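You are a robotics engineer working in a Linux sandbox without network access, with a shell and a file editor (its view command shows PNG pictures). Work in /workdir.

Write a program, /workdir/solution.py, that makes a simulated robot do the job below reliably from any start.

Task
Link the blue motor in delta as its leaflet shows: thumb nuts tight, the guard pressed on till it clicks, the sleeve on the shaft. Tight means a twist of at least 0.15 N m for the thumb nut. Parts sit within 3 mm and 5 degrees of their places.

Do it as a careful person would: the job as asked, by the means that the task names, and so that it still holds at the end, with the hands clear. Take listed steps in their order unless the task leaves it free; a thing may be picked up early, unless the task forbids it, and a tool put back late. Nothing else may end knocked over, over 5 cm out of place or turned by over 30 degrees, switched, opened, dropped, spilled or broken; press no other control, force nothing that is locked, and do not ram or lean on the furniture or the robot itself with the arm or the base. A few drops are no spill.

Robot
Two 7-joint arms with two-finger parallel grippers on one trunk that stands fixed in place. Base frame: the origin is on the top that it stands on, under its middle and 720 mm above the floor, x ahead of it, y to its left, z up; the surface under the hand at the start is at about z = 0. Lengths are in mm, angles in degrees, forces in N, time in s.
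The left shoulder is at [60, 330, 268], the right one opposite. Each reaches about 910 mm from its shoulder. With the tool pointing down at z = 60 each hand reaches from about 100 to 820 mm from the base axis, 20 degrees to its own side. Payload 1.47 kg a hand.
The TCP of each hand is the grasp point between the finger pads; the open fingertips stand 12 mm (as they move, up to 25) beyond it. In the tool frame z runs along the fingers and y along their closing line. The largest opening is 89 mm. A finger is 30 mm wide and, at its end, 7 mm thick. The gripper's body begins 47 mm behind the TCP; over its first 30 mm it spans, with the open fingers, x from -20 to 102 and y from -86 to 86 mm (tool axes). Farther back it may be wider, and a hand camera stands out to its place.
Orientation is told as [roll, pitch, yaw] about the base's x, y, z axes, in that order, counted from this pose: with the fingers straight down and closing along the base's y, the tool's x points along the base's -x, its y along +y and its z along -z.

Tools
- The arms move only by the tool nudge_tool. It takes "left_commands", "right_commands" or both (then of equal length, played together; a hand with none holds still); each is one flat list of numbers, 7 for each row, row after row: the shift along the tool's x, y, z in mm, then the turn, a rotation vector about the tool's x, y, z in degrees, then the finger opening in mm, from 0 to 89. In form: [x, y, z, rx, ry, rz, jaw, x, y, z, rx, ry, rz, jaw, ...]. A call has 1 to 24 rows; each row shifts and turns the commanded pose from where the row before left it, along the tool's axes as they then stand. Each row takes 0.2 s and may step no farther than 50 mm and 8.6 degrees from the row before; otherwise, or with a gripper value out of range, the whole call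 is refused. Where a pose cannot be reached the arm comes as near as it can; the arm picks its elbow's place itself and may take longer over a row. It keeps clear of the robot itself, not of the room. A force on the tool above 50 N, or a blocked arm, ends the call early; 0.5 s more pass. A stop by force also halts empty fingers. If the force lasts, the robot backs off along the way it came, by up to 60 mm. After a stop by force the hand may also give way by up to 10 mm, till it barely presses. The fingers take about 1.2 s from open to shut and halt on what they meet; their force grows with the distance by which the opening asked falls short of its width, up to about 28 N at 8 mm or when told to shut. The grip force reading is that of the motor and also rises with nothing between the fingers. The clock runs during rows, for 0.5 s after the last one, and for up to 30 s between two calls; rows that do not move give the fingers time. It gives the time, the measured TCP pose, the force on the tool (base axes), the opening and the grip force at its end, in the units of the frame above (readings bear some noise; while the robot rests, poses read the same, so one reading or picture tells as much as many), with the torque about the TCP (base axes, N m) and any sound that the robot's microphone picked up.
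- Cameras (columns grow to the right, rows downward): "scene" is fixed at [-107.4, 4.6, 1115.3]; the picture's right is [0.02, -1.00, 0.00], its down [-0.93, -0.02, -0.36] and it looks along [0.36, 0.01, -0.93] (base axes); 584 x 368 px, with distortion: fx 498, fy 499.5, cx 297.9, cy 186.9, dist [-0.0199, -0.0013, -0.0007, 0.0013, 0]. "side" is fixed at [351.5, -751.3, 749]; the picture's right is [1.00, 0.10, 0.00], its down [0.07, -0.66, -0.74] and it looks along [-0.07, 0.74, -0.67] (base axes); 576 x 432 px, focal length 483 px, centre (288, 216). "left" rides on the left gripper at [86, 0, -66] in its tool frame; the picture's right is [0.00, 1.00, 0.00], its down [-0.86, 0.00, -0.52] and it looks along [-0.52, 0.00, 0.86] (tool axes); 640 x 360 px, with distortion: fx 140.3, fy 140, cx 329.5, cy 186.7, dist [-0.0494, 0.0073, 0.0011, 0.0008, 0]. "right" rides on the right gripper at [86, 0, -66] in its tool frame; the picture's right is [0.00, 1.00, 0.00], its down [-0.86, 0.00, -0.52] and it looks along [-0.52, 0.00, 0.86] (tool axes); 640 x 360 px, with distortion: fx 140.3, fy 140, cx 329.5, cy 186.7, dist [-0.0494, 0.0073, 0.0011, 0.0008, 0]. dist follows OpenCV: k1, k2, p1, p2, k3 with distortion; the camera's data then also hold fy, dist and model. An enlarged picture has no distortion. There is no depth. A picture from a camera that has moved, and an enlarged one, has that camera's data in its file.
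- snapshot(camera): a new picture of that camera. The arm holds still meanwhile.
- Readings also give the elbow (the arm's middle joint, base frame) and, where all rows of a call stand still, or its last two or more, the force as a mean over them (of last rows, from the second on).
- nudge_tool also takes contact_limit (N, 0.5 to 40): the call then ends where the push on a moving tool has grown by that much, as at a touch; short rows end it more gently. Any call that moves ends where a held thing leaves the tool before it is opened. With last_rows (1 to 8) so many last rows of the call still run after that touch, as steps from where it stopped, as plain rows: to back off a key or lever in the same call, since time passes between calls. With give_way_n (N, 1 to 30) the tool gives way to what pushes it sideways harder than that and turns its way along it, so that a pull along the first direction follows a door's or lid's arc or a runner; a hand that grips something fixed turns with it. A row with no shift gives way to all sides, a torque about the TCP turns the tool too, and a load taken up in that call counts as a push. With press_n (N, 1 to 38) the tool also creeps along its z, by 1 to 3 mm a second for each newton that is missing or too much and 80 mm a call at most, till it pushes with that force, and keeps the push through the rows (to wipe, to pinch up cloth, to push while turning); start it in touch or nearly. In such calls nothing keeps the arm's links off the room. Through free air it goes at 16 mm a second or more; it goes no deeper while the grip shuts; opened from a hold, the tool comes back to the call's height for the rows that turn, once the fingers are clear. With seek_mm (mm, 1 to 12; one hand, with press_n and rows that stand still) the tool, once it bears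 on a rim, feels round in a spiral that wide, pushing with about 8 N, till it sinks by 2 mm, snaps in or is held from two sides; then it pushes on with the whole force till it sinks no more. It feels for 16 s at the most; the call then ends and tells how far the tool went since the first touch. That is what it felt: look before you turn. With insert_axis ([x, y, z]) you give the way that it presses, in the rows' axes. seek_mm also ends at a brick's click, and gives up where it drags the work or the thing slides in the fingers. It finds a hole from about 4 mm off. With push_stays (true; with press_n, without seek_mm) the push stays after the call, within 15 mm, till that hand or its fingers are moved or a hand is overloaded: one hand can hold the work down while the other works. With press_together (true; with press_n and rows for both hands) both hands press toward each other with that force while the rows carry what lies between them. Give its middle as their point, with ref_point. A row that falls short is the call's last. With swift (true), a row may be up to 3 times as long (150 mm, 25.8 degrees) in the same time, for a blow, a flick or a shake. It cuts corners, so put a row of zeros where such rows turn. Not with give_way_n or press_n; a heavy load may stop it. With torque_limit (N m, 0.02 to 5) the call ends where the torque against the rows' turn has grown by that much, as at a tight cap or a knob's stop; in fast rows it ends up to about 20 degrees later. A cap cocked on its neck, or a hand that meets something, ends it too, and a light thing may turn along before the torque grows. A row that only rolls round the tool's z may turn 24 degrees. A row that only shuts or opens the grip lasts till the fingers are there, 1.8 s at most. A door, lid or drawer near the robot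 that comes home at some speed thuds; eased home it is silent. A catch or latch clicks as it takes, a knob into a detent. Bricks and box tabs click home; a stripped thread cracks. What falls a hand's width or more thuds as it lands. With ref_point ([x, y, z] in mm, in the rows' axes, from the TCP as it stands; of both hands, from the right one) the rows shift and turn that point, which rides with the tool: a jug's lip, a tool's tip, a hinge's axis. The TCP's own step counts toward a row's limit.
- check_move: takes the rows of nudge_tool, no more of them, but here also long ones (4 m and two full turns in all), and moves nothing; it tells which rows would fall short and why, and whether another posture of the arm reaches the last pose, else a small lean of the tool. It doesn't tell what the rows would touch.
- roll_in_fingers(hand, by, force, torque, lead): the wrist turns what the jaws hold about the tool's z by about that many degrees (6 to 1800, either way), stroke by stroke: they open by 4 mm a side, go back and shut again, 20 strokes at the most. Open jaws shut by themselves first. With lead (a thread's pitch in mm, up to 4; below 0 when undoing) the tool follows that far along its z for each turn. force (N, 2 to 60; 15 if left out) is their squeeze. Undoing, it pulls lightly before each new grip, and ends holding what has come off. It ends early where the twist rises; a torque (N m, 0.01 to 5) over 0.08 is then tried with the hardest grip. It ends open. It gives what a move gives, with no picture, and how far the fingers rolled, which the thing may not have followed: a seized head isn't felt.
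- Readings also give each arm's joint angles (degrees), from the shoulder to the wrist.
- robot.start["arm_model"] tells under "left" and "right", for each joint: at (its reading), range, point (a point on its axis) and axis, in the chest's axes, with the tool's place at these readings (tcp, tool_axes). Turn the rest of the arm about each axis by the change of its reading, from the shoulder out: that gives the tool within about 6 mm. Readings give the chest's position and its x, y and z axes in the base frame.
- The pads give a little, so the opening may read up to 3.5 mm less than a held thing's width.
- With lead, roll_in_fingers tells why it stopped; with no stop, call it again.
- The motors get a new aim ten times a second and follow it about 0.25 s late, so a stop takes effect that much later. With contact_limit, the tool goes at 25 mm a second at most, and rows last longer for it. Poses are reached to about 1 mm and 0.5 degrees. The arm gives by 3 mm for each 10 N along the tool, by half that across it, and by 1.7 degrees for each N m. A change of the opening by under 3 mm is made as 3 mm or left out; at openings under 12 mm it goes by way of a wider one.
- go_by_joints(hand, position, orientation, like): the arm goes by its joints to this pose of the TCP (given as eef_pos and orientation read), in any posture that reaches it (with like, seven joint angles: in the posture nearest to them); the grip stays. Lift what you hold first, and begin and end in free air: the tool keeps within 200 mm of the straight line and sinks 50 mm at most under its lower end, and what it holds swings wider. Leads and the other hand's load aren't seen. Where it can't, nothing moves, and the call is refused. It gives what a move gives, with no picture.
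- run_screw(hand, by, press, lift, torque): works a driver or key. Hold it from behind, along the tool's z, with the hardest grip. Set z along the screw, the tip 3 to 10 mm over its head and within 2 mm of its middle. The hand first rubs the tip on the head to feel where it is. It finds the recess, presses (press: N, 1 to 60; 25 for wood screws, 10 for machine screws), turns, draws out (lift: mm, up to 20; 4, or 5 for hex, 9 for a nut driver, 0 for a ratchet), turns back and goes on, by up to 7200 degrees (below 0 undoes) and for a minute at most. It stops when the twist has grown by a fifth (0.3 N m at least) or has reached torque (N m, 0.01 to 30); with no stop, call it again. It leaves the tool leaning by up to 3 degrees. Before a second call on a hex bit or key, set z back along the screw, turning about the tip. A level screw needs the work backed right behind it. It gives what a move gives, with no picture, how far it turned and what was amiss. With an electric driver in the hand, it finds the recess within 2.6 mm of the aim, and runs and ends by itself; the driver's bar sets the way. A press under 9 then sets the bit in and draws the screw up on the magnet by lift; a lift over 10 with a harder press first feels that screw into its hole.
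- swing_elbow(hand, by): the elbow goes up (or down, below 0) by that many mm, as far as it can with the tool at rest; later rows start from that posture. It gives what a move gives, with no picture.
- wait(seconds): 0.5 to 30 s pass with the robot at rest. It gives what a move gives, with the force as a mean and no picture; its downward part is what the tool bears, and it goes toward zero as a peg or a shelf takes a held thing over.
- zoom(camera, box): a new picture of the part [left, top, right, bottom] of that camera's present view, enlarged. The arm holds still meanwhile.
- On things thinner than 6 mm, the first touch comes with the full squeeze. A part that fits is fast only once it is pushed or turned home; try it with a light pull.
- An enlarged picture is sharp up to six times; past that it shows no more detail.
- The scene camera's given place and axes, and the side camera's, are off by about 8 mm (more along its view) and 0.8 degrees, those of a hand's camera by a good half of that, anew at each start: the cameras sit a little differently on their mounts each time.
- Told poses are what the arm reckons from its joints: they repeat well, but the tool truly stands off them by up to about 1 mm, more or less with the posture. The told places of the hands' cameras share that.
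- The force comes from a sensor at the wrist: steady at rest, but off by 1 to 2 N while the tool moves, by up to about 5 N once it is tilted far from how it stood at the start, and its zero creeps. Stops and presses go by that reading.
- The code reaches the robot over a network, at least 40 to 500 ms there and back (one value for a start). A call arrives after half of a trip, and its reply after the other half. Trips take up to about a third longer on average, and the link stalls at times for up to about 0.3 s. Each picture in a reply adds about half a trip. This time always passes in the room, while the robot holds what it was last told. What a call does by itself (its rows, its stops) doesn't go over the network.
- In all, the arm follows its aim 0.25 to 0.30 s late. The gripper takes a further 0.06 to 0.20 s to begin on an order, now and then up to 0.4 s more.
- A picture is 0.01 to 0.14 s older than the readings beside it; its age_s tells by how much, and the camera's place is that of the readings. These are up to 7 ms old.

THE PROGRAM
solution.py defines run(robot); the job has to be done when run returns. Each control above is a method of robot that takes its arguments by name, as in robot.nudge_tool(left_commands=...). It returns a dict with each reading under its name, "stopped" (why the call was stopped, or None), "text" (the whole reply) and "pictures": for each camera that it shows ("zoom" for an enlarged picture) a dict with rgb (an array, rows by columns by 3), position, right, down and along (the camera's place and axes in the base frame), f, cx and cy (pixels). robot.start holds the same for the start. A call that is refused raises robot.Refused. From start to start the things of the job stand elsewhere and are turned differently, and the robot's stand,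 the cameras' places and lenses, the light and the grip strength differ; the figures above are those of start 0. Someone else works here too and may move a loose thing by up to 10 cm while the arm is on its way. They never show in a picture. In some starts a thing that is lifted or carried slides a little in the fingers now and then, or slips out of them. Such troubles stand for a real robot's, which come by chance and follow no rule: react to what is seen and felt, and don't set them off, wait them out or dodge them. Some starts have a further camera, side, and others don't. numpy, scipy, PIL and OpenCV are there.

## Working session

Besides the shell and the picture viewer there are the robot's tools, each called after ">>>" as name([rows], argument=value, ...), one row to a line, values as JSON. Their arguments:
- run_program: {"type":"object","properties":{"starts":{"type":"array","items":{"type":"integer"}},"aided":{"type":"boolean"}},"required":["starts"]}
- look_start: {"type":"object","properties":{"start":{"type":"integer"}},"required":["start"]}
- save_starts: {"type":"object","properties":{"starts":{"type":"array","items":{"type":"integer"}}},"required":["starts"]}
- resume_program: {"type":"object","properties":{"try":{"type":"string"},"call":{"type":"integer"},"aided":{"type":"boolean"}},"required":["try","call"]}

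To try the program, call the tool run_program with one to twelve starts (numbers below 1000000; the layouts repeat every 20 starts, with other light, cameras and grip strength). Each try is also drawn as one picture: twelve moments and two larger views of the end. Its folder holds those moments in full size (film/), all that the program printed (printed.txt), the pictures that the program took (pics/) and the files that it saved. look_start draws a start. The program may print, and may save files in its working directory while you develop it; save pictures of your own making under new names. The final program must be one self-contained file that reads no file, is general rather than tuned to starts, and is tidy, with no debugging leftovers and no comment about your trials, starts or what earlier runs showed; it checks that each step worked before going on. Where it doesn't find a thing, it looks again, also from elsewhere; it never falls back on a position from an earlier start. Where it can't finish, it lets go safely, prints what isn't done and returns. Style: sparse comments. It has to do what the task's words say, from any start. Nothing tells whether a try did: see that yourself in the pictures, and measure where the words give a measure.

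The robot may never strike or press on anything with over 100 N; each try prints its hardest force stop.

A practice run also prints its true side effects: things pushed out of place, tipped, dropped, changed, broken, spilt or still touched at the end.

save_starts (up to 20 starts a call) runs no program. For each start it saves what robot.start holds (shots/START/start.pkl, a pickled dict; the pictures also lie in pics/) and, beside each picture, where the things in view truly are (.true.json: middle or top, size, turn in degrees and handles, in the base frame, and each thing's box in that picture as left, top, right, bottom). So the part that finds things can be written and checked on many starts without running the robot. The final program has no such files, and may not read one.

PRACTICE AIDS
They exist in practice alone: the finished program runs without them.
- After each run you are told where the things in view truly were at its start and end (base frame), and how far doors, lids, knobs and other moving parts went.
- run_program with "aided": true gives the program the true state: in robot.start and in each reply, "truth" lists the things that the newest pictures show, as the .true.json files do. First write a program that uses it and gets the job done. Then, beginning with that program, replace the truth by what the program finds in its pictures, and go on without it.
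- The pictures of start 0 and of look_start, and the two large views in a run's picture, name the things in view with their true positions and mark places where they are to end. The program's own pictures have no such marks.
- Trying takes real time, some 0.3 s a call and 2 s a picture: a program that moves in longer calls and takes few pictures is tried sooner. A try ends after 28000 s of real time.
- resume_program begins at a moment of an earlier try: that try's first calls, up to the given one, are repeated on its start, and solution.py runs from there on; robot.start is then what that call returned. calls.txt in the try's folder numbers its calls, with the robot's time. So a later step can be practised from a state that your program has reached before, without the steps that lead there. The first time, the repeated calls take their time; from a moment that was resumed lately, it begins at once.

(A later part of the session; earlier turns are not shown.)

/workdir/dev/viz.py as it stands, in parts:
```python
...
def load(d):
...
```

```bash
cd /workdir; cat src/f_bench.py; cat src/harness.py src/t_sleeve.py src/t_full.py src/t_quick.py dev/build.sh dev/lg.sh
```

```text
# ---------------------------------------------------------------- moving and looking

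class Unfinished(Exception):
    pass


# Looks at the plate that calibrate a hand's camera: bearing, pitch, roll and distance.
CALIBRATION = ((110, 0, 0, 120), (50, 25, 0, 90), (0, -20, 0, 85), (-50, 0, 20, 85),
               (-110, 0, 0, 70))
# Places to look down from, in the motor's frame; the first six cover the board.
LOOKOUTS = [(0, 320), (0, -320), (-135, 90), (135, 90), (-135, -130), (135, -130)] \
    + list(itertools.product((-200, 40, 250), (-540, -330, 330, 540))) + [(-250, 60)]

# The merit at which a fitted shape counts as a part, at first and when none is left.
SURE, LIKELY = 0.6, 0.47


class Bench:
    """What is known of the things on the bench, and the arms' moves and looks among them."""

    def __init__(self, robot):
        self.robot = robot
        self.arms = [Arm(robot, 'left'), Arm(robot, 'right')]
        self.parts, self.assembly, self.overviews = [], list(PLATE), []
        self.wanted, self.least_merit = set(MODELS), SURE
        self.set_motor((300, 0, PLATE_Z))

    def set_motor(self, position):
        self.motor = frame(position)
        self.leaflet = (ANY_STAND, self.motor @ shift(172, 0, TABLE), 4)

    def fixtures(self):
        return [(BASES, np.eye(4), 22), (MAST, np.eye(4), 3), (MOTOR + WALL, self.motor, 0),
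                self.leaflet]

    def loose(self, but=None):
        return [(part.model, part.pose, 1) for part in self.parts if part is not but]

    def room(self, but=None):
        cradle = 4.2 if but and but.kind == 'sleeve' else 0
        return Room(self.fixtures() + self.loose(but)
                    + [(self.assembly, self.motor, 0), (GROUND, self.motor, cradle)])

    def go(self, arm, goal, then=()):
        """Takes the tool there by the lowest clear way; false if it did not arrive."""
        for other in self.arms:
            if other is not arm and not other.parked:
                self.park(other)
        return self.travel(arm, goal, then)

    def travel(self, arm, goal, then=()):
        """Goes there in a posture from which the poses that follow can be reached as well."""
        near = gap(arm.aim, goal) < 12 and norm(rotvec(inv(arm.aim) @ goal)) < 10
        if near and arm.reaches([goal, *then]):
            return arm.move(goal)
        lowest = [*then, goal][0]
        if 'no clear posture' in arm.objection([lowest]):
            return False
        room, opening = self.room(), round(max(arm.opening, arm.jaw))
        points = np.r_[hand_points(opening), finger_points(opening)]
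        if arm.grasp:
            points = np.r_[points, apply(arm.grasp.held, corners(arm.grasp.kind))]
        for posture in arm.chain.postures(lowest)[:2]:
            for start, end, postures in arm.routes(arm.chain.follow(posture, lowest, goal), goal):
                way = [arm.chain.place(joints)[0] for first, last in zip(postures, postures[1:])
                       for joints in stages(first, last, 4)]
                spare = room.clearance(np.array([apply(pose, points) for pose in way]), 40).min(1)
                needed = 25 if start[2, 3] < TRAVEL_Z - 1 else min(25, spare[0] - 3, spare[-1] - 3)
                if spare.min() < needed or not arm.reaches([start]):
                    continue
                arm.parked = False
                arrived = arm.move(start) and arm.go_by_joints(postures, end)
                if arm.stopped:
                    return False
                if arrived and arm.reaches([goal, *then]):
                    return self.come_down(arm, goal, room, points)
                break
        return False

    def come_down(self, arm, goal, room, points):
        """Lowers the tool to the goal, feeling its way where something is near."""
        way = [shift(z=rise) @ goal for rise in np.linspace(gap(arm.aim, goal), 0, 25)]
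        near = room.clearance(np.array([apply(pose, points) for pose in way])).min(1) < 16
        if not near.any():
            return arm.move(goal)
        above = way[max(0, near.argmax() - 1)]
        if not arm.move(above):
            return False
        if arm.move(goal, contact_limit=8):
            return True
        arm.leave(above)
        return False

    def park(self, arm):
        rest = pointing_down((150, 600 * arm.side, TRAVEL_Z + 10), 20 * arm.side)
        if not self.travel(arm, rest):
            self.travel(arm, pointing_down((330, 330 * arm.side, TRAVEL_Z), 0))
            self.travel(arm, rest)
        arm.parked = True

    def nearest_arms(self, point):
        return sorted(self.arms, key=lambda arm: abs(norm((point - arm.shoulder)[:2]) - 380))

    def get_ready(self):
        """Finds the motor, calibrates both cameras on its plate and surveys the board."""
        place = find_plate([View(picture) for picture in self.robot.start['pictures'].values()])
        for arm in self.arms:
            arm.move(frame((*arm.aim[:2, 3], TRAVEL_Z + 10), arm.aim[:3, :3]))
        for arm, lookout in zip(self.arms, LOOKOUTS):
            for attempt in range(4):
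                if place is not None and self.calibrate(arm, place):
                    break
                place = self.seek_motor(attempt)
            else:
                raise Unfinished('the motor was not found')
            place = self.motor[:3, 3]
            self.look_from(lookout, [arm])

    def seek_motor(self, attempt):
        arm = self.arms[attempt % 2]
        self.set_motor((350, 0, PLATE_Z))
        self.go(arm, pointing_down((250, (100 + 60 * attempt) * arm.side, 300), 90 * arm.side))
        views = [View(self.robot.snapshot(camera=arm.name)['pictures'][arm.name])]
        self.park(arm)
        return find_plate(views + [View(self.robot.snapshot(camera='scene')['pictures']['scene'])])

    def calibrate(self, arm, place):
        if not self.overviews:
            self.set_motor(place)
        views, out = [], heading(place - arm.shoulder)
        for yaw, pitch, roll, distance in CALIBRATION[::arm.side]:
            if self.go(arm, pointing_down(place, out - yaw) @ turn(Y, pitch) @ turn(X, roll)
                       @ shift(-25, 0, -distance)):
                views.append(arm.zoom(place, 1.1 * (distance + 90)))
        plate, sightings = frame(place), []
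        for radius in (30, 8):
            found = [(view, *track(PLATE, plate, view, radius)) for view in views]
            sightings = [(view, pose) for view, pose, share in found if share > 0.6]
            if len(sightings) < 2:
                return False
            arm.mount, plate = adjust_mount(sightings)
        if len(sightings) < 3:
            return False
        self.motor = plate
        face = apply(plate, [lattice((-8, 0, 8), range(-50, 51, 5), [0])])
        cream = np.median([view.sample(view.project(face)) for view, _ in sightings], (0, 1, 2))
        tint = arm.white * cream / (1, 0.9, 0.76)
        arm.white = np.float32(tint / tint.mean())
        return True

    def find_leaflet(self):
        scene = [(MOTOR, self.motor)]
        poses = [fit(LEAFLET, self.motor @ shift(172, y, TABLE), self.overviews,
                     (4, 30, 0, 0, 0, 1), (20, 14, 10, 6, 4, 2, 2), scene=scene)
                 for y in range(-200, 201, 25)]
        scores = [np.mean([relief(LEAFLET, pose, view, scene) for view in self.overviews])
                  for pose in poses]
        if max(scores) > 0.5:
            self.leaflet = (STAND, poses[np.argmax(scores)], 2)

    def look_from(self, lookout, arms=None):
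        point = apply(self.motor, (*lookout, BOARD + 10))
        x, y = np.clip(point[0], 170, self.motor[0, 3] + 170), np.clip(point[1], -640, 640)
        for arm in arms or self.nearest_arms(point):
            arm.jaw = 89
            tool = pointing_down((x, y - 86 * arm.side, TRAVEL_Z + 5), 90 * arm.side)
            tool[0, 3] += 130 * (norm((tool[:3, 3] - arm.shoulder)[:2]) < 200)
            if self.go(arm, tool):
                centre = point - 60 * arm.side * Y
                view = arm.zoom(centre, 440)
                if len(self.overviews) < 2:
                    self.overviews.append(view)
                    self.find_leaflet()
                self.notice(view, centre, 300)
                return

    def search(self, wanted, lookouts):
        """Looks from place to place till the wanted numbers of parts are known."""
        for lookout in [*lookouts, None]:
            if all(sum(part.kind == kind and part.failures < 4 for part in self.parts) >= count
                   for kind, count in wanted.items()):
                return True
            if lookout is not None:
                self.look_from(lookout)
        return False

    def notice(self, view, centre, radius):
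        """Takes a closer look at each unexplained spot of the view and notes what it is."""
        fixed, looks = [(solids, pose) for solids, pose, _ in self.fixtures()], 0
        for name, point in spots(view, centre, radius):
            under = view.at_height(view.project(point), point[2] - 12)
            known = [(solids, pose) for solids, pose, _ in self.loose()]
            known.append(([solid for solid in self.assembly[len(PLATE):]
                           if name != 'dark' or solid.tone == 'black'], self.motor))
            kinds = [kind for kind in SPOTS[name][-1] if kind in self.wanted]
            if not kinds or looks > 20 or self.shaded(point) \
                    or blocked(point[None], view, fixed)[0] or blocked(under[None], view, known)[0]:
                continue
            close, looks = view.arm.zoom(point, 150), looks + 1
            found = [(kind, *self.examine(kind, close, point)) for kind in kinds]
            kind, pose, worth = max(found, key=lambda entry: entry[2])
            part = Part(kind, pose)
            if worth > self.least_merit and not self.shaded(part.centre) \
                    and all(norm(part.centre - other.centre) > 14 for other in self.parts):
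                self.parts.append(part)

    def shaded(self, point):
        """Whether the point lies under the motor, where shadows look like nuts."""
        x, y, z = apply(inv(self.motor), point)
        return abs(x) < 72 and -105 < y < 122 and z < -30

    def floors(self, point):
        """The heights on which a part near that point may lie."""
        local = apply(inv(self.motor), point)
        edge = min(local[0] + 125, 135 - local[0], local[1] + 380, 360 - local[1])
        if local[2] > -30:
            heights = [0, 11]
        else:
            heights = [BOARD] * bool(edge > -30) + [TABLE] * bool(edge < 30)
        return self.motor[2, 3] + np.array(heights)

    def examine(self, kind, view, point, guess=None):
        """The pose and merit of such a part near that point."""
        scene, floors = [(MOTOR, self.motor), (self.assembly, self.motor)], self.floors(point)
        found = [identify(kind, view, view.project(point), floor, scene) for floor in floors]
        if guess is not None:
            pose, share = track(MODELS[kind], guess, view, 10, scene=scene)
            found.append((pose, max(merit(kind, pose, view, scene), share - 0.15) - 0.05))
        if point[2] < 100:
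            found = [self.set_down(kind, *pair, view, floors) for pair in found]
        return max(found, key=lambda pair: pair[1])

    def set_down(self, kind, pose, worth, view, floors):
        """Slides a pose along the line of sight onto a floor; one that can't be loses merit."""
        level = resting(kind, pose, 0)
        if norm(rotvec(inv(level) @ pose)) < 5:
            pose = frame(middle(kind, pose) - middle(kind, level)) @ level
        gaps = floors - apply(pose, corners(kind))[:, 2].min()
        rise, ray = gaps[np.abs(gaps).argmin()], middle(kind, pose) - view.pose[:3, 3]
        if abs(rise) < 4.7:
            pose = frame(ray * rise / ray[2]) @ pose
        points = apply(inv(self.motor) @ pose, corners(kind))
        if points[:, 2].min() > BOARD - 4:
            error = GROUND[0].distance(np.array([*points.mean(0)[:2], TABLE]))
        else:
            error = -GROUND[0].distance(points).min()
        return pose, worth - np.clip((error - 3) / 40, 0, 0.1)

    def recheck(self, arm, part):
        """Measures the part from close by; if it has gone, looks round and returns false."""
        heart = apply(part.pose, part.model[0].points.mean(0))
        view = arm.zoom(part.centre, 210 if part.kind == 'guard' else 90)
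        pose, worth = self.examine(part.kind, view, heart, part.pose)
        if worth > self.least_merit:
            part.put(pose)
            return True
        self.look_again(part)
        return False

    def look_again(self, part):
        """Forgets the part and looks round where it was."""
        self.parts.remove(part)
        if part.centre[2] > 100:
            self.look_over_plate(self.nearest_arms(part.centre))
        else:
            self.look_from(apply(inv(self.motor), part.centre)[:2])
        for other in self.parts:
            if norm(other.centre - part.centre) < 14:
                other.failures, other.missed = part.failures + 1, part.missed

    def sight_motor(self, arm):
        """Measures the plate anew, which has some play; false if it does not show."""
        scene = [(arm.grasp.part.model, arm.pose @ arm.grasp.held)] if arm.grasp else []
        view = arm.zoom(self.motor[:3, 3], 165)
        for radius in (5, 25):
            pose, share = track(self.assembly, self.motor, view, radius, (9, 9, 2, 0, 0, 4),
                                scene=scene)
            if share > 0.55:
                self.motor = pose
                return True
        return False

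    def look_at_plate(self, arms):
        for arm in arms:
            place = apply(self.motor, (0, 0, 95))
            for yaw in (0, 60, -60):
                tool = pointing_down(place, heading(place - arm.shoulder) + yaw) @ shift(-30)
                if self.go(arm, tool) and self.sight_motor(arm):
                    return arm
        raise Unfinished('the terminal plate does not show')

    def look_over_plate(self, arms):
        if 'guard' in self.wanted:
            arm = self.look_at_plate(arms)
            top = apply(self.motor, (0, 0, 12))
            self.notice(arm.zoom(top, 200), top, 75)

    def sight_held(self, arm):
        """Measures how the part lies in the fingers; false if they no longer hold it."""
        grasp = arm.grasp
        if arm.opening < 9:
            return False
        view = arm.zoom(middle(grasp.kind, arm.pose @ grasp.held),
                        210 if grasp.kind == 'guard' else 75)
        model, axes = grasp.part.model, arm.pose[:3, :3]
        grip = apply(grasp.held, grasp.hold.patch.mean(0))
        leeway = (1.5, 0.3, 2, 1, 6, 8 if grasp.kind == 'guard' or not grasp.hold.seats else 1)
        guesses = [grasp.held] + [frame(grip) @ turn(Y, pitch) @ frame(-grip) @ grasp.held
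                                  for pitch in (-12, 12, -28, 28)] + [grasp.found]
        best, held = 0.5, grasp.held
        for guess in guesses:
            pose, share = track(model, arm.pose @ guess, view, 9, leeway, axes)
            if share > best:
                best, held = share + 0.03, inv(arm.pose) @ pose
            if best > 0.83:
                break
        # The fingers hide a sleeve's sides, so only a clear slip counts.
        if grasp.kind != 'sleeve' or gap(held, grasp.held) > 3.2 \
                or angle(held[:3, 2], grasp.held[:3, 2]) > 7:
            grasp.held = held
        return True




# ======================= development harness =======================
import pickle, time, traceback, zlib
LOGF = open('log.txt', 'w')
np.set_printoptions(precision=2, suppress=True, linewidth=200)
T0 = time.time()
def say(*a): print(*a, file=LOGF, flush=True)
SHOTS = []; POSTURES = []
class Spy:
    def __init__(s, r): s._r = r; s.start = r.start; s.Refused = r.Refused; s.n = 0; s.truth = r.start.get('truth'); s.t = r.start.get('time_s'); s.last = r.start
    def __getattr__(s, name):
        f = getattr(s._r, name)
        def call(**k):
            try: out = f(**k)
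            except s._r.Refused as e:
                say('REFUSED', name, str(e)[:200]); raise
            s.n += 1; s.truth = out.get('truth', s.truth); s.t = out.get('time_s', s.t)
            if name == 'check_move':
                if any('fall short' in q and out[q] for q in out): say(f'  #{s.n} check', out['text'][:260].replace('\n', ' | '))
            elif name in ('zoom', 'snapshot'): s.pic = out
            else:
                s.last = out
                h = 'left' if 'left_commands' in k or k.get('hand') == 'left' else 'right'
                opts = {a: (' '.join(f'{v:.0f}' for v in b) if a == 'like' else b) for a, b in k.items() if not a.endswith('commands') and a not in ('insert_axis', 'position', 'orientation', 'hand')}
                extra = {q: (v[:110] if isinstance(v, str) else v) for q, v in out.items() if v is not None and not q.startswith(('left_', 'right_', 'chest', 'time_s', 'truth', 'pictures', 'text', 'stopped in', 'head pan', 'left joints', 'right joints', 'stops so far'))}
                say(f'  #{s.n} t={s.t} {h[0]} n={len(k.get(h+"_commands", []))//7}', out[h+'_eef_pos'], out[h+'_orientation'], 'F', out[h+'_force'], 'Tz', out[h+'_ft_torque'][2], 'o', out[h+'_opening'], 'q', ' '.join(f'{v:.0f}' for v in out[h+'_joint angles']), 'ez', round(out[h+'_elbow'][2]), opts or '', extra or '', ('L', out['left_eef_pos'], out['left_force']) if h == 'right' and k.get('press_n') == 38 else '')
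                POSTURES.append((s.n, s.t, h, out['left_joint angles'], out['right_joint angles']))
            return out
        return call
_zoom = Arm.zoom
TAG = []
JOB = []
def _spy_zoom(self, point, span):
    v = _zoom(self, point, span); p = dict(self.robot.pic['pictures']['zoom'])
    p['jpg'] = cv2.imencode('.jpg', np.asarray(p.pop('rgb'))[..., ::-1], [cv2.IMWRITE_JPEG_QUALITY, 97, cv2.IMWRITE_JPEG_SAMPLING_FACTOR, cv2.IMWRITE_JPEG_SAMPLING_FACTOR_444])[1]
    SHOTS.append(dict(n=self.robot.n, arm=self.name, pic=p, tool=v.tool, mount=self.mount, white=self.white, jaw=self.opening, point=np.array(point), span=span, truth=self.robot.truth, tag=TAG[-1] if TAG else '', motor=JOB[0].motor, done=len(STEPS) - len(JOB[0].steps), held=(self.grasp.kind, self.grasp.held) if self.grasp else None, fits=[]))
    v.shot = SHOTS[-1]
    return v
Arm.zoom = _spy_zoom
def dump(): pickle.dump(SHOTS, open('shots.pkl', 'wb')); pickle.dump(POSTURES, open('postures.pkl', 'wb'))
def P(p): return f'{p[:3,3].round(1)} z{p[:3,2].round(2)} x{heading(p[:3,0]):.1f}'
def spy(cls, name, before=None, after=None):
    f = getattr(cls, name)
    def g(self, *a, **k):
        TAG.append(name)
        if before: say(name, before(self, *a, **k))
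        try: r = f(self, *a, **k)
        finally: TAG.pop()
        if after: say(name, '->', after(self, r, *a, **k))
        return r
    setattr(cls, name, g)
LAST = [0]
_track = track
def track(model, pose, view, *a, **k):
    r = _track(model, pose, view, *a, **k); LAST[0] = round(float(r[1]), 2)
    if hasattr(view, 'shot'): view.shot['fits'].append((next((n for n, m in [*MODELS.items(), ('shaft', SHAFT)] if m is model), 'assembly'), *r))
    return r
def _examined(s, r, kind, view, point, guess=None):
    view.shot['fits'].append((kind, *r))
    return f'#{view.shot["n"]} {kind} {middle(kind, r[0]).round(1)} tilt {angle(r[0][:3,2], Z):.0f} x{heading(r[0][:3,0]):.0f} merit {r[1]:.2f}'
spy(Bench, 'calibrate', None, lambda s, r, arm, place: f'{r} {arm.name} {P(s.motor)} mount {(arm.mount-MOUNT)[:3,3]} white {arm.white}')
spy(Bench, 'find_leaflet', None, lambda s, r: f'{P(s.leaflet[1])} {s.leaflet[0] is STAND}')
spy(Bench, 'look_from', lambda s, l, arms=None: l, lambda s, r, *a: ' '.join(f'{p.kind}{p.centre.round().astype(int).tolist()}' for p in s.parts))
spy(Bench, 'examine', None, _examined)
spy(Bench, 'notice')
spy(Job, 'lay_on', None, lambda s, r, arm, p, way, back: f'touch at {(arm.pose-r)[:3,3]@way:.1f}')
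spy(Job, 'push_home', None, lambda s, r, arm, seat: f'{r or "WARN"} {P(s.motor)} sleeve {P(inv(s.motor @ seat) @ SHOTS[-1]["fits"][-1][1]) if SHOTS[-1]["fits"] else 0}')
spy(Bench, 'recheck', None, lambda s, r, *a: r or 'WARN gone')
spy(Bench, 'sight_motor', None, lambda s, r, arm: f'#{s.robot.n} {r or "WARN"} {P(s.motor)} {LAST[0]}')
spy(Bench, 'sight_held', lambda s, arm: P(arm.grasp.held), lambda s, r, arm: f'#{s.robot.n} {r or "WARN lost"} {P(arm.grasp.held)} {LAST[0]}')
spy(Job, 'sight_shaft', None, lambda s, r, arm: f'#{s.robot.n} {P(s.motor)} {LAST[0]}')
spy(Job, 'attempt', lambda s, kind, seat: f'======== {s.steps[0][0]} t={s.robot.t} real={time.time()-T0:.0f} cpu={time.process_time():.0f}', lambda s, r, *a: r)
spy(Job, 'pick', lambda s, g: f'{g.arm.name} {g.kind} hold {HOLDS[g.kind].index(g.hold)} {P(g.tool)}', lambda s, r, g: r or 'WARN')
spy(Job, 'put_down', lambda s, *a: '', lambda s, r, *a: P(s.parts[-1].pose))
spy(Job, 'look_for_dropped', lambda s, *a: 'WARN')
spy(Job, 'line_up', None, lambda s, r, *a: r is not None and P(r))
spy(Job, 'insert', None, lambda s, r, arm, tool, seat, tries: f'{r or "WARN"} off {(arm.pose-tool)[:3,3]} load {arm.force-arm.rest}')
spy(Job, 'finish_part', None, lambda s, r, arm, seat: r or 'WARN')
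spy(Job, 'link_lies_at', None, lambda s, r, place, arm: f'#{s.robot.n} {r} ' + ' | '.join(f'{P(inv(place) @ f[1])} {f[2]:.2f}' for f in SHOTS[-1]['fits']))
spy(Bench, 'look_again', lambda s, p: f'WARN {p.kind} {p.centre}')
spy(Job, 'approach', None, lambda s, r, *a: r is not None or 'WARN no grasp')
spy(Job, 'tighten_left_nut', None, lambda s, r, *a: f'#{s.robot.n} {r} {LAST[0]}')
spy(Arm, 'pulls_free', None, lambda s, r, *a: r or 'WARN fast')
_travel = Bench.travel
def _spy_travel(self, arm, goal, then=()):
    r = _travel(self, arm, goal, then)
    if not r: say('travel NO', arm.name, P(goal))
    return r
Bench.travel = _spy_travel
spy(Job, 'tighten', None, lambda s, r, *a: r or 'WARN')
_init = Job.__init__
def _spy_init(self, robot): JOB[:] = [self]; _init(self, robot)
Job.__init__ = _spy_init
_run = run
def run(robot):
    try: _run(Spy(robot))
    except Exception: say(traceback.format_exc()); raise
    finally:
        say(f'END real={time.time()-T0:.0f} cpu={time.process_time():.0f}'); dump()

del STEPS[:10]
_sh = Bench.sight_held
def _biased(self, arm):
    r = _sh(self, arm); g = arm.grasp
    if not hasattr(g, 'biased'):
        g.biased = True; k = int(zlib.crc32(str(self.robot.start['left_eef_pos']).encode())) % 4
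        dz, pitch = [(0, 0), (-2.6, -4.5), (2.6, 4.5), (-2.6, 4.5)][k]
        c = apply(g.held, (0, 0, 0)); g.held = frame(c + (0, 0, dz)) @ turn(Y, pitch) @ frame(-c) @ g.held
        say('BIAS', dz, pitch); Bench.sight_held = lambda s, a: a.opening > 9
    return r
Bench.sight_held = _biased

def _no_tighten(self, arm, station, turned): return True
def _no_stroke(self, arm, turned): return 0
Job.tighten = _no_tighten; Job.stroke = _no_stroke
del STEPS[9]
for _k in range(3, 9): STEPS[_k] = (*STEPS[_k][:2], shift(z=6.2) @ STEPS[_k][2])
PUSHED['nut'] = 0; OFFER['nut'] -= 6.2
#!/bin/bash
# build.sh [test file]: joins the parts; with a test file the harness is added
cd /workdir
cat src/[a-g]_*.py > /tmp/joined.py
if [ -n "$1" ]; then cat /tmp/joined.py src/harness.py src/$1 > solution.py; else cp /tmp/joined.py solution.py; fi
cp /tmp/joined.py dev/sol.py
python3 -m py_compile solution.py
#!/bin/bash
# lg.sh run start from to : log lines, short
sed -n "$3,$4p" /workdir/runs/$1_start$2/log.txt | grep -v "^examine.*merit \(-\|0\.[0-3]\)" | sed -E 's/\{?"(left|right) joints allow[^]]*\],? ?//; s/.stops so far.: [0-9]+//; s/hand out of reach, approached as far as the arm can/SHORT/; s/hand would fall short//; s/another posture of the arm reaches the last pose/other posture/; s/no clear posture reaches the last pose from here/none/; s/the arm would meet/meets/; s/stopped in row//; s/the force on the tool changed/force/; s/.contact_limit.: /cl/;s/, / /g' | cut -c1-${5:-200}
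```

```bash
cd /workdir; grep -n "BIAS" runs/023_start2/log.txt runs/023_start7/log.txt; n=$(grep -n BIAS runs/023_start2/log.txt | cut -d: -f1); dev/lg.sh 023 2 $((n-8)) $((n+60)) 330
```

```text
runs/023_start2/log.txt:122:BIAS -2.6 -4.5
runs/023_start7/log.txt:114:BIAS -2.6 4.5
approach -> True
pick right sleeve hold 0 [ 295.6 -318.1   41.4] z[-0.  0. -1.] x-91.4
  #137 t=117.4 r n=5 [295.6 -318.1 56.1] [0.0 0.0 89.1] F [0.2 0.2 0.1] Tz 0.01 o 32.3 q 2 -27 2 175 1 32 93 ez 553 {cl6}  
  #138 t=119.1 r n=5 [295.3 -318.1 42.3] [0.0 0.0 88.6] F [0.4 0.5 -0.1] Tz 0.01 o 32.3 q 2 -23 2 176 2 27 93 ez 558 {cl6}  
  #139 t=120.6 r n=1 [295.5 -318.1 42.6] [0.0 0.0 88.6] F [0.5 -0.1 0.4] Tz 0.02 o 22.1 q 2 -23 2 176 2 27 93 ez 558   
  #140 t=122.1 r n=4 [295.5 -318.3 101.9] [0.0 0.0 88.6] F [0.2 0.5 0.2] Tz 0.0 o 22.1 q 1 -38 2 172 2 46 93 ez 530   
sight_held [-23.    0.   22.4] z[ 1. -0. -0.] x-180.0
sight_held -> #141 True [-23.    0.   22.4] z[ 1. -0. -0.] x-180.0 0.89
BIAS -2.6 -4.5
pick -> True
  #144 t=123.7 r n=2 [295.5 -318.0 179.8] [0.0 0.0 88.7] F [0.3 0.5 -0.1] Tz 0.0 o 22.1 q 1 -48 2 163 2 65 93 ez 503   
  #145 t=125.3 r n=0 [351.8 -200.6 180.2] [-0.1 4.4 89.5] F [0.2 0.1 0.1] Tz -0.01 o 22.1 q 26 -25 0 149 -5 58 119 ez 556 {'like': '29 -25 -2 149 -6 58 120'}  
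  #147 t=126.6 r n=2 [351.3 -201.8 128.0] [0.1 4.6 90.0] F [0.1 0.1 -0.1] Tz 0.0 o 22.1 q 26 -19 0 154 -5 48 120 ez 562   
  #148 t=128.5 r n=1 [351.7 -200.9 97.4] [-0.1 4.4 89.4] F [0.0 0.0 0.2] Tz 0.0 o 22.1 q 25 -15 1 156 -6 41 121 ez 565 {cl8}  
sight_shaft -> #149 [354.1 -40.2 155. ] z[0. 0. 1.] x-0.4 0.65
  #151 t=129.8 r n=1 [353.4 -200.7 97.8] [-0.1 4.4 89.4] F [0.2 0.2 0.0] Tz 0.0 o 22.1 q 25 -14 1 156 -6 41 121 ez 565   
line_up -> [ 353.3 -163.    97.5] z[-0.   -0.08 -1.  ] x-90.4
  #152 t=131.7 r n=16 [353.5 -191.2 98.0] [-0.1 4.4 89.4] F [0.3 -0.3 0.4] Tz 0.0 o 22.1 q 25 -14 2 155 -5 41 122 ez 565 {cl5} {'stopped': ' 6 (right hand): force by as much as was asked; the commanded pose now l'} 
  #153 t=137.5 r n=5 [352.9 -179.2 99.6] [0.4 5.7 89.7] F [-0.8 -1.0 -0.2] Tz 0.01 o 22.1 q 26 -12 4 153 -6 43 124 ez 566 {'press_n': 8 'seek_mm': 4} {'stopped': ' 5 (right hand): it sank and bears again or is held from two sides; the commanded pose is now t' 'the right tool went since the first touch': [-0.3 11.7 1.7]} 
  #154 t=142.2 r n=20 [352.9 -178.5 99.4] [0.6 5.8 89.5] F [-0.5 -7.4 2.0] Tz 0.03 o 22.1 q 26 -12 4 152 -6 43 124 ez 566 {'press_n': 8}  
insert -> True off [ -0.39 -15.49   1.86] load [-0.7 -7.6  2. ]
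  #155 t=143.0 r n=1 [352.8 -178.4 99.4] [0.5 5.8 89.6] F [0.8 -3.4 -1.6] Tz 0.01 o 22.1 q 26 -12 4 152 -6 43 124 ez 566   
  #156 t=144.5 r n=1 [352.9 -178.3 99.5] [0.4 5.7 89.7] F [0.4 0.3 -0.1] Tz 0.0 o 28.1 q 26 -12 4 153 -6 43 124 ez 566   
  #157 t=145.8 r n=3 [352.5 -177.3 150.6] [0.4 5.7 89.7] F [0.2 0.5 0.3] Tz 0.0 o 28.1 q 26 -19 4 149 -4 53 123 ez 562   
  #160 t=148.2 l n=1 [150.6 600.2 289.6] [-0.1 0.0 -160.2] F [0.0 0.2 -0.3] Tz 0.0 o 0.0 q -72 -39 1 140 0 78 -52 ez 529   
  #161 t=150.6 l n=0 [385.8 419.4 210.6] [9.7 -1.9 -128.4] F [-0.7 0.9 -0.7] Tz 0.0 o 0.0 q -19 -28 -1 147 10 58 26 ez 552 {'like': '-20 -28 -1 147 10 57 26'}  
  #162 t=153.0 l n=0 [355.1 120.5 129.4] [-0.1 -15.0 -90.5] F [-0.6 0.5 -1.0] Tz 0.03 o 0.0 q 32 -16 -1 154 21 37 103 ez 564 {'like': '33 -16 -3 154 20 37 104'}  
  #164 t=154.0 l n=1 [354.8 121.4 96.5] [0.0 -15.1 -90.1] F [-0.7 0.7 -0.7] Tz 0.04 o 0.0 q 33 -11 -2 156 26 30 99 ez 566   
  #165 t=156.8 l n=17 [355.3 95.3 95.7] [0.1 -15.1 -90.1] F [-0.5 1.4 -0.3] Tz 0.02 o 0.0 q 34 -8 1 153 26 29 102 ez 566 {cl3.5} {'stopped': ' 11 (left hand): force by as much as was asked; the commanded pose now l'} 
lay_on -> touch at 0.3
  #168 t=158.4 r n=1 [352.6 -177.4 150.2] [0.5 5.7 89.7] F [0.3 0.1 0.1] Tz -0.01 o 0.0 q 26 -19 4 149 -4 53 123 ez 562   
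  #169 t=160.1 r n=0 [353.4 -230.2 129.5] [0.0 -15.0 89.6] F [-0.1 0.6 0.2] Tz 0.01 o 0.0 q 17 -25 -7 160 17 43 89 ez 555 {'like': '17 -25 -6 160 18 44 89'}  
  #171 t=161.3 r n=1 [352.6 -229.5 96.1] [0.0 -14.9 89.7] F [-0.1 0.4 0.0] Tz 0.01 o 0.0 q 19 -20 -7 162 21 36 86 ez 561   
  #172 t=165.0 r n=21 [353.1 -190.5 95.8] [0.0 -14.8 89.7] F [-0.2 -0.1 0.1] Tz 0.01 o 0.0 q 22 -17 -3 161 24 34 90 ez 563 {cl3.5} {'stopped': ' 15 (right hand): force by as much as was asked; the commanded pose now '} 
lay_on -> touch at 3.6
  #173 t=169.7 r n=20 [352.2 -183.0 95.9] [0.4 -13.7 88.9] F [-1.4 -37.1 7.0] Tz 0.17 o 0.0 q 23 -17 -1 160 23 34 94 ez 564 {'press_n': 38}  ('L' [355.5 102.3 95.0] [-0.6 16.4 2.5])
  #174 t=170.8 r n=2 [352.4 -195.8 98.3] [0.0 -15.0 89.6] F [0.0 0.6 0.1] Tz 0.01 o 0.0 q 22 -18 -3 161 24 35 90 ez 563   
  #175 t=171.9 l n=2 [355.3 122.8 95.5] [-0.1 -14.4 -90.7] F [-0.3 0.3 -0.6] Tz 0.01 o 0.0 q 32 -11 -1 155 25 31 100 ez 566   
  #176 t=173.0 r n=2 [353.2 -165.8 144.0] [0.0 -14.7 89.8] F [0.1 0.3 -0.2] Tz 0.02 o 52.1 q 21 -23 1 156 21 43 98 ez 558   
look_for_dropped WARN
  #178 t=174.9 r n=5 [352.7 -166.2 230.6] [0.0 -14.9 89.8] F [-0.1 0.3 -0.1] Tz 0.01 o 59.7 q 19 -31 2 147 17 60 102 ez 545   
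examine -> #180 sleeve [ 345.3 -168.1   19.9] tilt 90 x-80 merit 0.69
  #187 t=182.8 l n=2 [355.6 122.7 179.6] [0.0 -14.3 -90.8] F [-0.4 0.5 -0.5] Tz 0.0 o 0.0 q 29 -22 0 150 17 47 107 ez 559   
  #188 t=185.2 l n=0 [376.0 424.1 235.3] [8.1 -1.7 -127.3] F [-0.9 0.4 -0.6] Tz 0.0 o 0.0 q -21 -30 -0 145 8 63 28 ez 547 {'like': '-21 -31 -0 145 9 63 28'}  
  #189 t=187.7 l n=0 [149.4 600.0 289.6] [0.2 0.1 -159.8] F [-0.5 0.1 -0.3] Tz 0.0 o 0.0 q -73 -39 1 140 1 78 -52 ez 529 {'like': '-72 -39 0 140 0 78 -52'}  
  #191 t=188.7 l n=1 [150.5 599.9 290.5] [-0.3 -0.1 -160.3] F [-0.4 0.4 -0.3] Tz 0.01 o 0.0 q -73 -39 1 140 0 78 -52 ez 529   
  #194 t=189.9 r n=1 [352.8 -166.1 230.2] [0.0 -14.9 89.8] F [-0.2 0.5 -0.1] Tz 0.01 o 59.7 q 19 -31 2 147 17 60 102 ez 546   
  #195 t=193.5 r n=0 [333.0 -54.2 249.9] [0.1 0.1 -134.5] F [0.0 0.3 -0.1] Tz 0.01 o 59.7 q 44 -17 1 130 0 66 -0 ez 564 {'like': '45 -17 0 130 0 66 -0'}  
  #197 t=195.3 r n=1 [332.9 -55.7 249.8] [0.1 0.1 -135.0] F [0.2 0.5 0.0] Tz 0.0 o 59.7 q 44 -17 1 131 0 66 -0 ez 564   
sight_motor -> #198 True [352.5 -32.6 155. ] z[-0.  0.  1.] x-0.5 0.98
examine -> #204 link [398.5 -63.  162.7] tilt 90 x90 merit 0.45
examine -> #205 link [398.7 -44.4 162.6] tilt 90 x90 merit 0.48
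```

```bash
cd /workdir; n=$(grep -n BIAS runs/023_start7/log.txt | cut -d: -f1); dev/lg.sh 023 7 $((n-3)) $((n+50)) 400; ls runs/023_start7 runs/023_start7/film
```

```text
  #135 t=132.0 r n=4 [245.2 -172.3 103.2] [-0.1 6.1 -89.9] F [0.5 0.0 0.3] Tz 0.02 o 21.8 q 39 -40 -2 174 5 43 -57 ez 525   
sight_held [19.  -0.  23.2] z[-0.99  0.   -0.1 ] x0.0
sight_held -> #136 True [19.  -0.  23.2] z[-0.99  0.   -0.1 ] x0.0 0.84
BIAS -2.6 4.5
pick -> True
  #139 t=134.0 r n=2 [244.7 -172.6 179.5] [-0.1 6.1 -89.9] F [0.3 -0.2 -0.1] Tz 0.02 o 21.8 q 38 -50 -2 165 4 61 -55 ez 496   
  #140 t=136.5 r n=0 [301.0 -50.7 180.1] [0.1 1.8 -90.0] F [0.1 -0.1 -0.1] Tz 0.0 o 21.8 q 49 -17 -0 143 1 53 -42 ez 564 {'like': '50 -17 -1 143 1 53 -41'}  
  #142 t=138.6 r n=2 [302.0 -48.0 128.2] [-0.3 1.5 -90.0] F [0.0 -0.1 -0.1] Tz 0.02 o 21.8 q 49 -11 -0 146 2 43 -42 ez 566   
  #143 t=140.6 r n=1 [301.6 -49.5 97.6] [0.1 1.1 -90.0] F [0.2 -0.1 -0.1] Tz 0.01 o 21.8 q 49 -7 0 149 1 37 -42 ez 565 {cl8}  
sight_shaft -> #144 [301.7 109.8 156.2] z[0. 0. 1.] x-0.1 0.41
  #146 t=142.3 r n=1 [301.1 -48.7 97.7] [0.1 1.1 -90.5] F [0.3 -0.3 -0.1] Tz 0.01 o 21.8 q 49 -7 0 148 1 37 -41 ez 565   
line_up -> [301.5 -11.2  97.3] z[ 0.    0.03 -1.  ] x89.9
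  #147 t=144.3 r n=16 [300.8 -40.5 96.8] [0.1 1.1 -90.5] F [0.3 -0.8 0.0] Tz 0.0 o 21.8 q 49 -5 1 147 1 37 -40 ez 565 {cl5} {'stopped': ' 6 (right hand): force by as much as was asked; the commanded pose now l'} 
  #148 t=150.4 r n=5 [302.0 -31.6 100.4] [0.0 0.5 -90.7] F [0.8 -1.5 -0.3] Tz 0.02 o 21.8 q 49 -4 2 145 1 39 -39 ez 564 {'press_n': 8 'seek_mm': 4} {'stopped': ' 5 (right hand): it sank and bears again or is held from two sides; the commanded pose is now t' 'the right tool went since the first touch': [1.0 8.5 3.4]} 
  #149 t=155.1 r n=20 [302.1 -31.3 100.4] [-0.1 0.4 -90.7] F [0.2 -4.6 1.5] Tz 0.03 o 21.8 q 49 -4 2 145 1 39 -39 ez 564 {'press_n': 8}  
  #150 t=156.9 r n=5 [301.8 -48.5 100.7] [0.0 0.4 -90.7] F [0.0 -0.3 -0.1] Tz 0.0 o 21.8 q 48 -7 1 148 1 38 -40 ez 565 {cl9}  
pulls_free -> True
  #151 t=157.8 r n=1 [301.1 -48.4 97.1] [0.1 1.4 -90.1] F [0.1 -0.1 -0.1] Tz 0.01 o 21.8 q 48 -7 1 149 2 37 -42 ez 565   
insert -> WARN off [ -0.36 -37.17  -0.21] load [0. 0. 0.]
  #153 t=159.0 r n=1 [301.2 -48.2 97.4] [0.1 1.4 -90.2] F [0.1 -0.1 -0.1] Tz 0.01 o 21.8 q 48 -7 1 149 2 37 -42 ez 565   
sight_shaft -> #154 [301.7 109.8 156.2] z[0. 0. 1.] x-0.1 0.34
  #156 t=160.6 r n=1 [301.9 -49.2 97.0] [0.1 1.4 -90.2] F [0.1 -0.1 0.0] Tz 0.02 o 21.8 q 48 -7 1 149 2 37 -42 ez 565   
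line_up -> [301.5 -11.2  97.3] z[ 0.    0.03 -1.  ] x89.9
  #157 t=162.5 r n=16 [301.3 -40.1 96.8] [0.1 1.4 -90.2] F [0.1 -0.7 0.1] Tz 0.02 o 21.8 q 48 -5 2 148 2 37 -41 ez 565 {cl5} {'stopped': ' 6 (right hand): force by as much as was asked; the commanded pose now l'} 
  #158 t=169.2 r n=5 [302.0 -31.0 100.1] [-0.2 0.6 -90.7] F [0.8 -0.9 -0.2] Tz 0.0 o 21.8 q 48 -4 2 145 1 39 -39 ez 564 {'press_n': 8 'seek_mm': 4} {'stopped': ' 5 (right hand): it sank and bears again or is held from two sides; the commanded pose is now t' 'the right tool went since the first touch': [0.6 9.4 3.3]} 
  #159 t=174.1 r n=20 [302.1 -30.5 100.0] [-0.4 0.5 -90.8] F [-0.7 -7.5 3.0] Tz 0.04 o 21.8 q 48 -4 2 145 1 39 -39 ez 564 {'press_n': 8}  
  #160 t=175.1 r n=1 [302.1 -30.5 100.0] [-0.5 0.5 -90.8] F [0.5 -3.5 -0.7] Tz 0.03 o 21.8 q 48 -4 2 145 1 39 -40 ez 564   
  #161 t=176.8 r n=5 [301.3 -47.8 101.0] [-0.4 0.5 -90.8] F [0.2 0.2 0.0] Tz 0.01 o 21.8 q 48 -6 2 148 1 39 -41 ez 565 {cl9}  
pulls_free -> True
  #162 t=177.8 r n=1 [301.1 -47.8 97.2] [0.3 1.1 -90.3] F [0.2 0.0 -0.2] Tz 0.01 o 21.8 q 48 -6 2 149 1 37 -41 ez 565   
insert -> WARN off [ -0.36 -36.57  -0.11] load [0. 0. 0.]
  #164 t=178.9 r n=1 [301.6 -48.0 98.1] [0.4 1.9 -89.8] F [0.2 0.0 0.0] Tz 0.02 o 21.8 q 48 -7 1 149 2 36 -43 ez 565   
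sight_shaft -> #165 [301.7 109.8 156.2] z[0. 0. 1.] x-0.1 0.31
  #167 t=180.5 r n=1 [301.6 -49.5 98.1] [0.0 1.5 -90.3] F [0.1 -0.1 0.0] Tz 0.0 o 21.8 q 48 -7 1 149 2 37 -42 ez 565   
line_up -> [301.5 -11.2  97.3] z[ 0.    0.03 -1.  ] x89.9
  #168 t=182.6 r n=17 [301.0 -39.7 96.9] [0.0 1.5 -90.3] F [0.3 -0.8 0.2] Tz 0.01 o 21.8 q 48 -5 2 147 2 37 -41 ez 565 {cl5} {'stopped': ' 7 (right hand): force by as much as was asked; the commanded pose now l'} 
  #169 t=188.9 r n=5 [302.8 -29.4 99.7] [-1.1 1.1 -90.3] F [0.0 -1.6 -0.3] Tz 0.01 o 21.8 q 48 -4 3 145 3 39 -41 ez 564 {'press_n': 8 'seek_mm': 4} {'stopped': ' 5 (right hand): it sank and bears again or is held from two sides; the commanded pose is now t' 'the right tool went since the first touch': [1.5 10.3 2.8]} 
  #170 t=193.7 r n=20 [302.8 -28.6 99.6] [-1.2 1.0 -90.4] F [-0.6 -4.7 1.2] Tz 0.02 o 21.8 q 48 -3 3 144 3 39 -41 ez 564 {'press_n': 8}  
insert -> True off [  1.34 -17.37   2.29] load [-0.7 -4.6  1.2]
  #171 t=195.2 r n=1 [302.8 -28.6 99.6] [-1.1 1.1 -90.3] F [0.3 -0.2 -0.1] Tz 0.02 o 28.1 q 48 -4 3 144 3 39 -41 ez 564   
  #172 t=196.6 r n=3 [302.9 -27.0 150.3] [-1.0 1.1 -90.3] F [0.3 -0.1 -0.1] Tz 0.0 o 28.1 q 48 -10 3 141 3 48 -41 ez 566   
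  #175 t=199.4 l n=1 [150.5 599.5 289.9] [0.0 0.0 -159.6] F [0.1 -0.4 0.0] Tz -0.01 o 0.0 q -72 -39 1 140 0 78 -52 ez 529   
  #176 t=201.7 l n=0 [309.3 462.8 188.3] [8.9 -2.9 -127.2] F [0.2 0.1 0.0] Tz -0.01 o 0.0 q -31 -36 -4 156 8 60 15 ez 535 {'like': '-31 -37 -3 156 8 60 15'}  
  #177 t=203.9 l n=0 [302.0 270.6 96.4] [-0.1 -14.8 -90.0] F [0.3 -0.3 -0.5] Tz -0.02 o 0.0 q 9 -34 -6 172 17 42 81 ez 540 {'like': '10 -34 -8 172 16 42 82'}  
  #179 t=205.3 l n=1 [302.1 270.6 96.9] [0.0 -14.8 -90.1] F [0.2 -0.4 -0.1] Tz -0.02 o 0.0 q 9 -34 -6 172 17 42 81 ez 540   
  #180 t=208.1 l n=17 [302.1 246.0 96.8] [0.0 -15.4 -90.1] F [0.3 0.8 -0.2] Tz -0.02 o 0.0 q 13 -33 -4 172 20 41 84 ez 542 {cl3.5} {'stopped': ' 10 (left hand): force by as much as was asked; the commanded pose now l'} 
lay_on -> touch at -0.5
  #183 t=210.1 r n=1 [302.9 -27.1 149.9] [-1.1 1.1 -90.3] F [0.2 -0.2 0.0] Tz 0.01 o 0.0 q 48 -9 3 141 3 48 -41 ez 566   
  #184 t=214.1 r n=0 [301.7 -79.9 130.3] [-0.1 -15.1 89.7] F [0.4 -0.2 0.5] Tz 0.02 o 0.0 q 44 -21 -3 159 18 34 117 ez 560 {'like': '45 -21 -4 159 18 34 118'}  
  #186 t=215.4 r n=1 [300.6 -80.1 96.8] [0.1 -14.9 90.3] F [0.3 -0.3 0.5] Tz 0.03 o 0.0 q 46 -15 -4 160 23 27 113 ez 564   
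  #187 t=219.4 r n=21 [302.3 -39.6 96.7] [0.1 -14.9 89.8] F [0.5 -1.2 0.4] Tz 0.04 o 0.0 q 48 -9 -0 155 24 25 117 ez 566 {cl3.5} {'stopped': ' 16 (right hand): force by as much as was asked; the commanded pose now '} 
lay_on -> touch at 4.5
  #188 t=224.1 r n=20 [302.1 -35.0 96.4] [0.8 -13.6 89.2] F [-2.1 -35.6 14.4] Tz 0.22 o 0.0 q 48 -8 1 154 22 27 120 ez 566 {'press_n': 38}  ('L' [302.1 249.9 96.9] [-0.4 14.3 0.7])
  #189 t=225.3 r n=2 [301.4 -46.1 100.8] [0.0 -15.0 89.9] F [0.2 -0.2 0.3] Tz 0.03 o 0.0 q 47 -11 -0 156 24 26 117 ez 566   
runs/023_start7:
calls.txt
film
film.png
log.txt
pics
postures.pkl
printed.txt
shots.pkl
solution.py

runs/023_start7/film:
00_0s.png
01_34s.png
02_83s.png
03_121s.png
04_179s.png
05_278s.png
06_381s.png
07_580s.png
08_679s.png
09_794s.png
10_978s.png
11_1142s.png
```

```bash
cd /workdir; python3 - <<'E'
import pickle, numpy as np
for s in (0,1,3,8):
    S=pickle.load(open(f'runs/023_start{s}/shots.pkl','rb'))
    for sh in (S[0],S[-1]):
        print(s, sh['n'], sh['motor'][:3,3].round(1), [(t.get('name'), t.get('middle') or t.get('top')) for t in sh['truth'] if any(w in str(t.get('name')) for w in ('motor','sleeve','shaft'))])
print(S[-1]['truth'][:3])
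E
cat runs/023_start0/printed.txt | tail -5; tail -3 runs/023_start0/calls.txt
```

```text
0 16 [352.5  52.5 155.4] [('shaft sleeve', None), ('blue motor', None), ('motor kit board', None), ('motor leaflet', None)]
0 181 [354.   65.  156.3] [('shaft sleeve', None), ('blue motor', None), ('motor kit board', None), ('motor leaflet', None)]
1 16 [352.5  10.  155.4] [('shaft sleeve', None), ('blue motor', None), ('motor kit board', None), ('motor leaflet', None)]
1 173 [353.5  15.6 156.1] [('shaft sleeve', None), ('blue motor', None), ('motor kit board', None), ('motor leaflet', None)]
3 16 [347.5   2.5 155.4] [('shaft sleeve', None), ('blue motor', None), ('motor kit board', None), ('motor leaflet', None)]
3 179 [352.   15.3 155.7] [('shaft sleeve', None), ('blue motor', None), ('motor kit board', None), ('motor leaflet', None)]
8 16 [257.5   5.  155.4] [('shaft sleeve', None), ('blue motor', None), ('motor kit board', None), ('motor leaflet', None)]
8 216 [252.5  13.7 156.2] [('shaft sleeve', None), ('blue motor', None), ('motor kit board', None), ('motor leaflet', None)]
[{'name': 'blue strap link', 'centre': [254.0, 360.0, 15.0], 'size': [15.0, 56.0, 11.0], 'yaw': -169.0, 'tilt': 0, 'foot_top_z': [9.0, 20.0]}, {'name': 'blue strap link', 'centre': [217.0, 229.0, 15.0], 'size': [15.0, 56.0, 11.0], 'yaw': 7.0, 'tilt': 0, 'foot_top_z': [9.0, 20.0]}, {'name': 'blue strap link', 'centre': [196.0, 285.0, 15.0], 'size': [15.0, 56.0, 11.0], 'yaw': -90.0, 'tilt': 0, 'foot_top_z': [9.0, 20.0]}]
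Done: the motor is linked in delta, with guard and sleeve on.
193 184.8 s go_by_joints
194 184.9 s check_move
195 185.8 s nudge_tool
```

```bash
cd /workdir; python3 - <<'E'
import pickle, numpy as np
for s in (0,1,3,5,8,9):
    S=pickle.load(open(f'runs/023_start{s}/shots.pkl','rb'))
    for sh in (S[0],S[-1]):
        print(s, sh['n'], sh['motor'][:3,3].round(1), [(t.get('name'), t.get('centre'), t.get('yaw'), t.get('size')) for t in sh['truth'] if t['name'] in ('blue motor','shaft sleeve')])
E
```

```text
0 16 [352.5  52.5 155.4] [('shaft sleeve', [296.0, -212.0, 21.0], 89.0, [22.0, 22.0, 33.0]), ('blue motor', [353.0, 52.0, 89.0], -90.0, [244.0, 136.0, 159.0])]
0 181 [354.   65.  156.3] [('shaft sleeve', [353.0, -52.0, 77.0], 0.0, [22.0, 22.0, 33.0]), ('blue motor', [353.0, 58.0, 89.0], -90.0, [244.0, 136.0, 159.0])]
1 16 [352.5  10.  155.4] [('shaft sleeve', [296.0, -262.0, 21.0], 87.0, [22.0, 22.0, 33.0]), ('blue motor', [353.0, 2.0, 89.0], -90.0, [244.0, 136.0, 159.0])]
1 173 [353.5  15.6 156.1] [('shaft sleeve', [354.0, -102.0, 77.0], 0.0, [22.0, 22.0, 33.0]), ('blue motor', [353.0, 9.0, 89.0], -90.0, [244.0, 136.0, 159.0])]
3 16 [347.5   2.5 155.4] [('shaft sleeve', [296.0, -263.0, 21.0], 87.0, [22.0, 22.0, 33.0]), ('blue motor', [353.0, 2.0, 89.0], -90.0, [244.0, 136.0, 159.0])]
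3 179 [352.   15.3 155.7] [('shaft sleeve', [353.0, -102.0, 77.0], 0.0, [22.0, 22.0, 33.0]), ('blue motor', [353.0, 8.0, 89.0], -90.0, [244.0, 136.0, 159.0])]
5 16 [247.5 -45.  155.4] [('shaft sleeve', [196.0, -313.0, 21.0], 88.0, [22.0, 22.0, 33.0]), ('blue motor', [253.0, -48.0, 89.0], -90.0, [244.0, 136.0, 159.0])]
5 205 [253.7 -36.  155.6] [('shaft sleeve', [252.0, -154.0, 77.0], 0.0, [22.0, 22.0, 33.0]), ('blue motor', [252.0, -43.0, 89.0], -90.0, [244.0, 136.0, 159.0])]
8 16 [257.5   5.  155.4] [('shaft sleeve', [196.0, -263.0, 21.0], 88.0, [22.0, 22.0, 33.0]), ('blue motor', [253.0, 2.0, 89.0], -90.0, [244.0, 136.0, 159.0])]
8 216 [252.5  13.7 156.2] [('shaft sleeve', [247.0, -104.0, 77.0], -2.0, [22.0, 22.0, 33.0]), ('blue motor', [250.0, 7.0, 89.0], -92.0, [244.0, 136.0, 159.0])]
9 16 [252.5 -42.5 155.4] [('shaft sleeve', [196.0, -313.0, 21.0], 88.0, [22.0, 22.0, 33.0]), ('blue motor', [253.0, -48.0, 89.0], -90.0, [244.0, 136.0, 159.0])]
9 205 [252.8 -36.7 156.4] [('shaft sleeve', [252.0, -154.0, 77.0], 0.0, [22.0, 22.0, 33.0]), ('blue motor', [252.0, -43.0, 89.0], -90.0, [244.0, 136.0, 159.0])]
```

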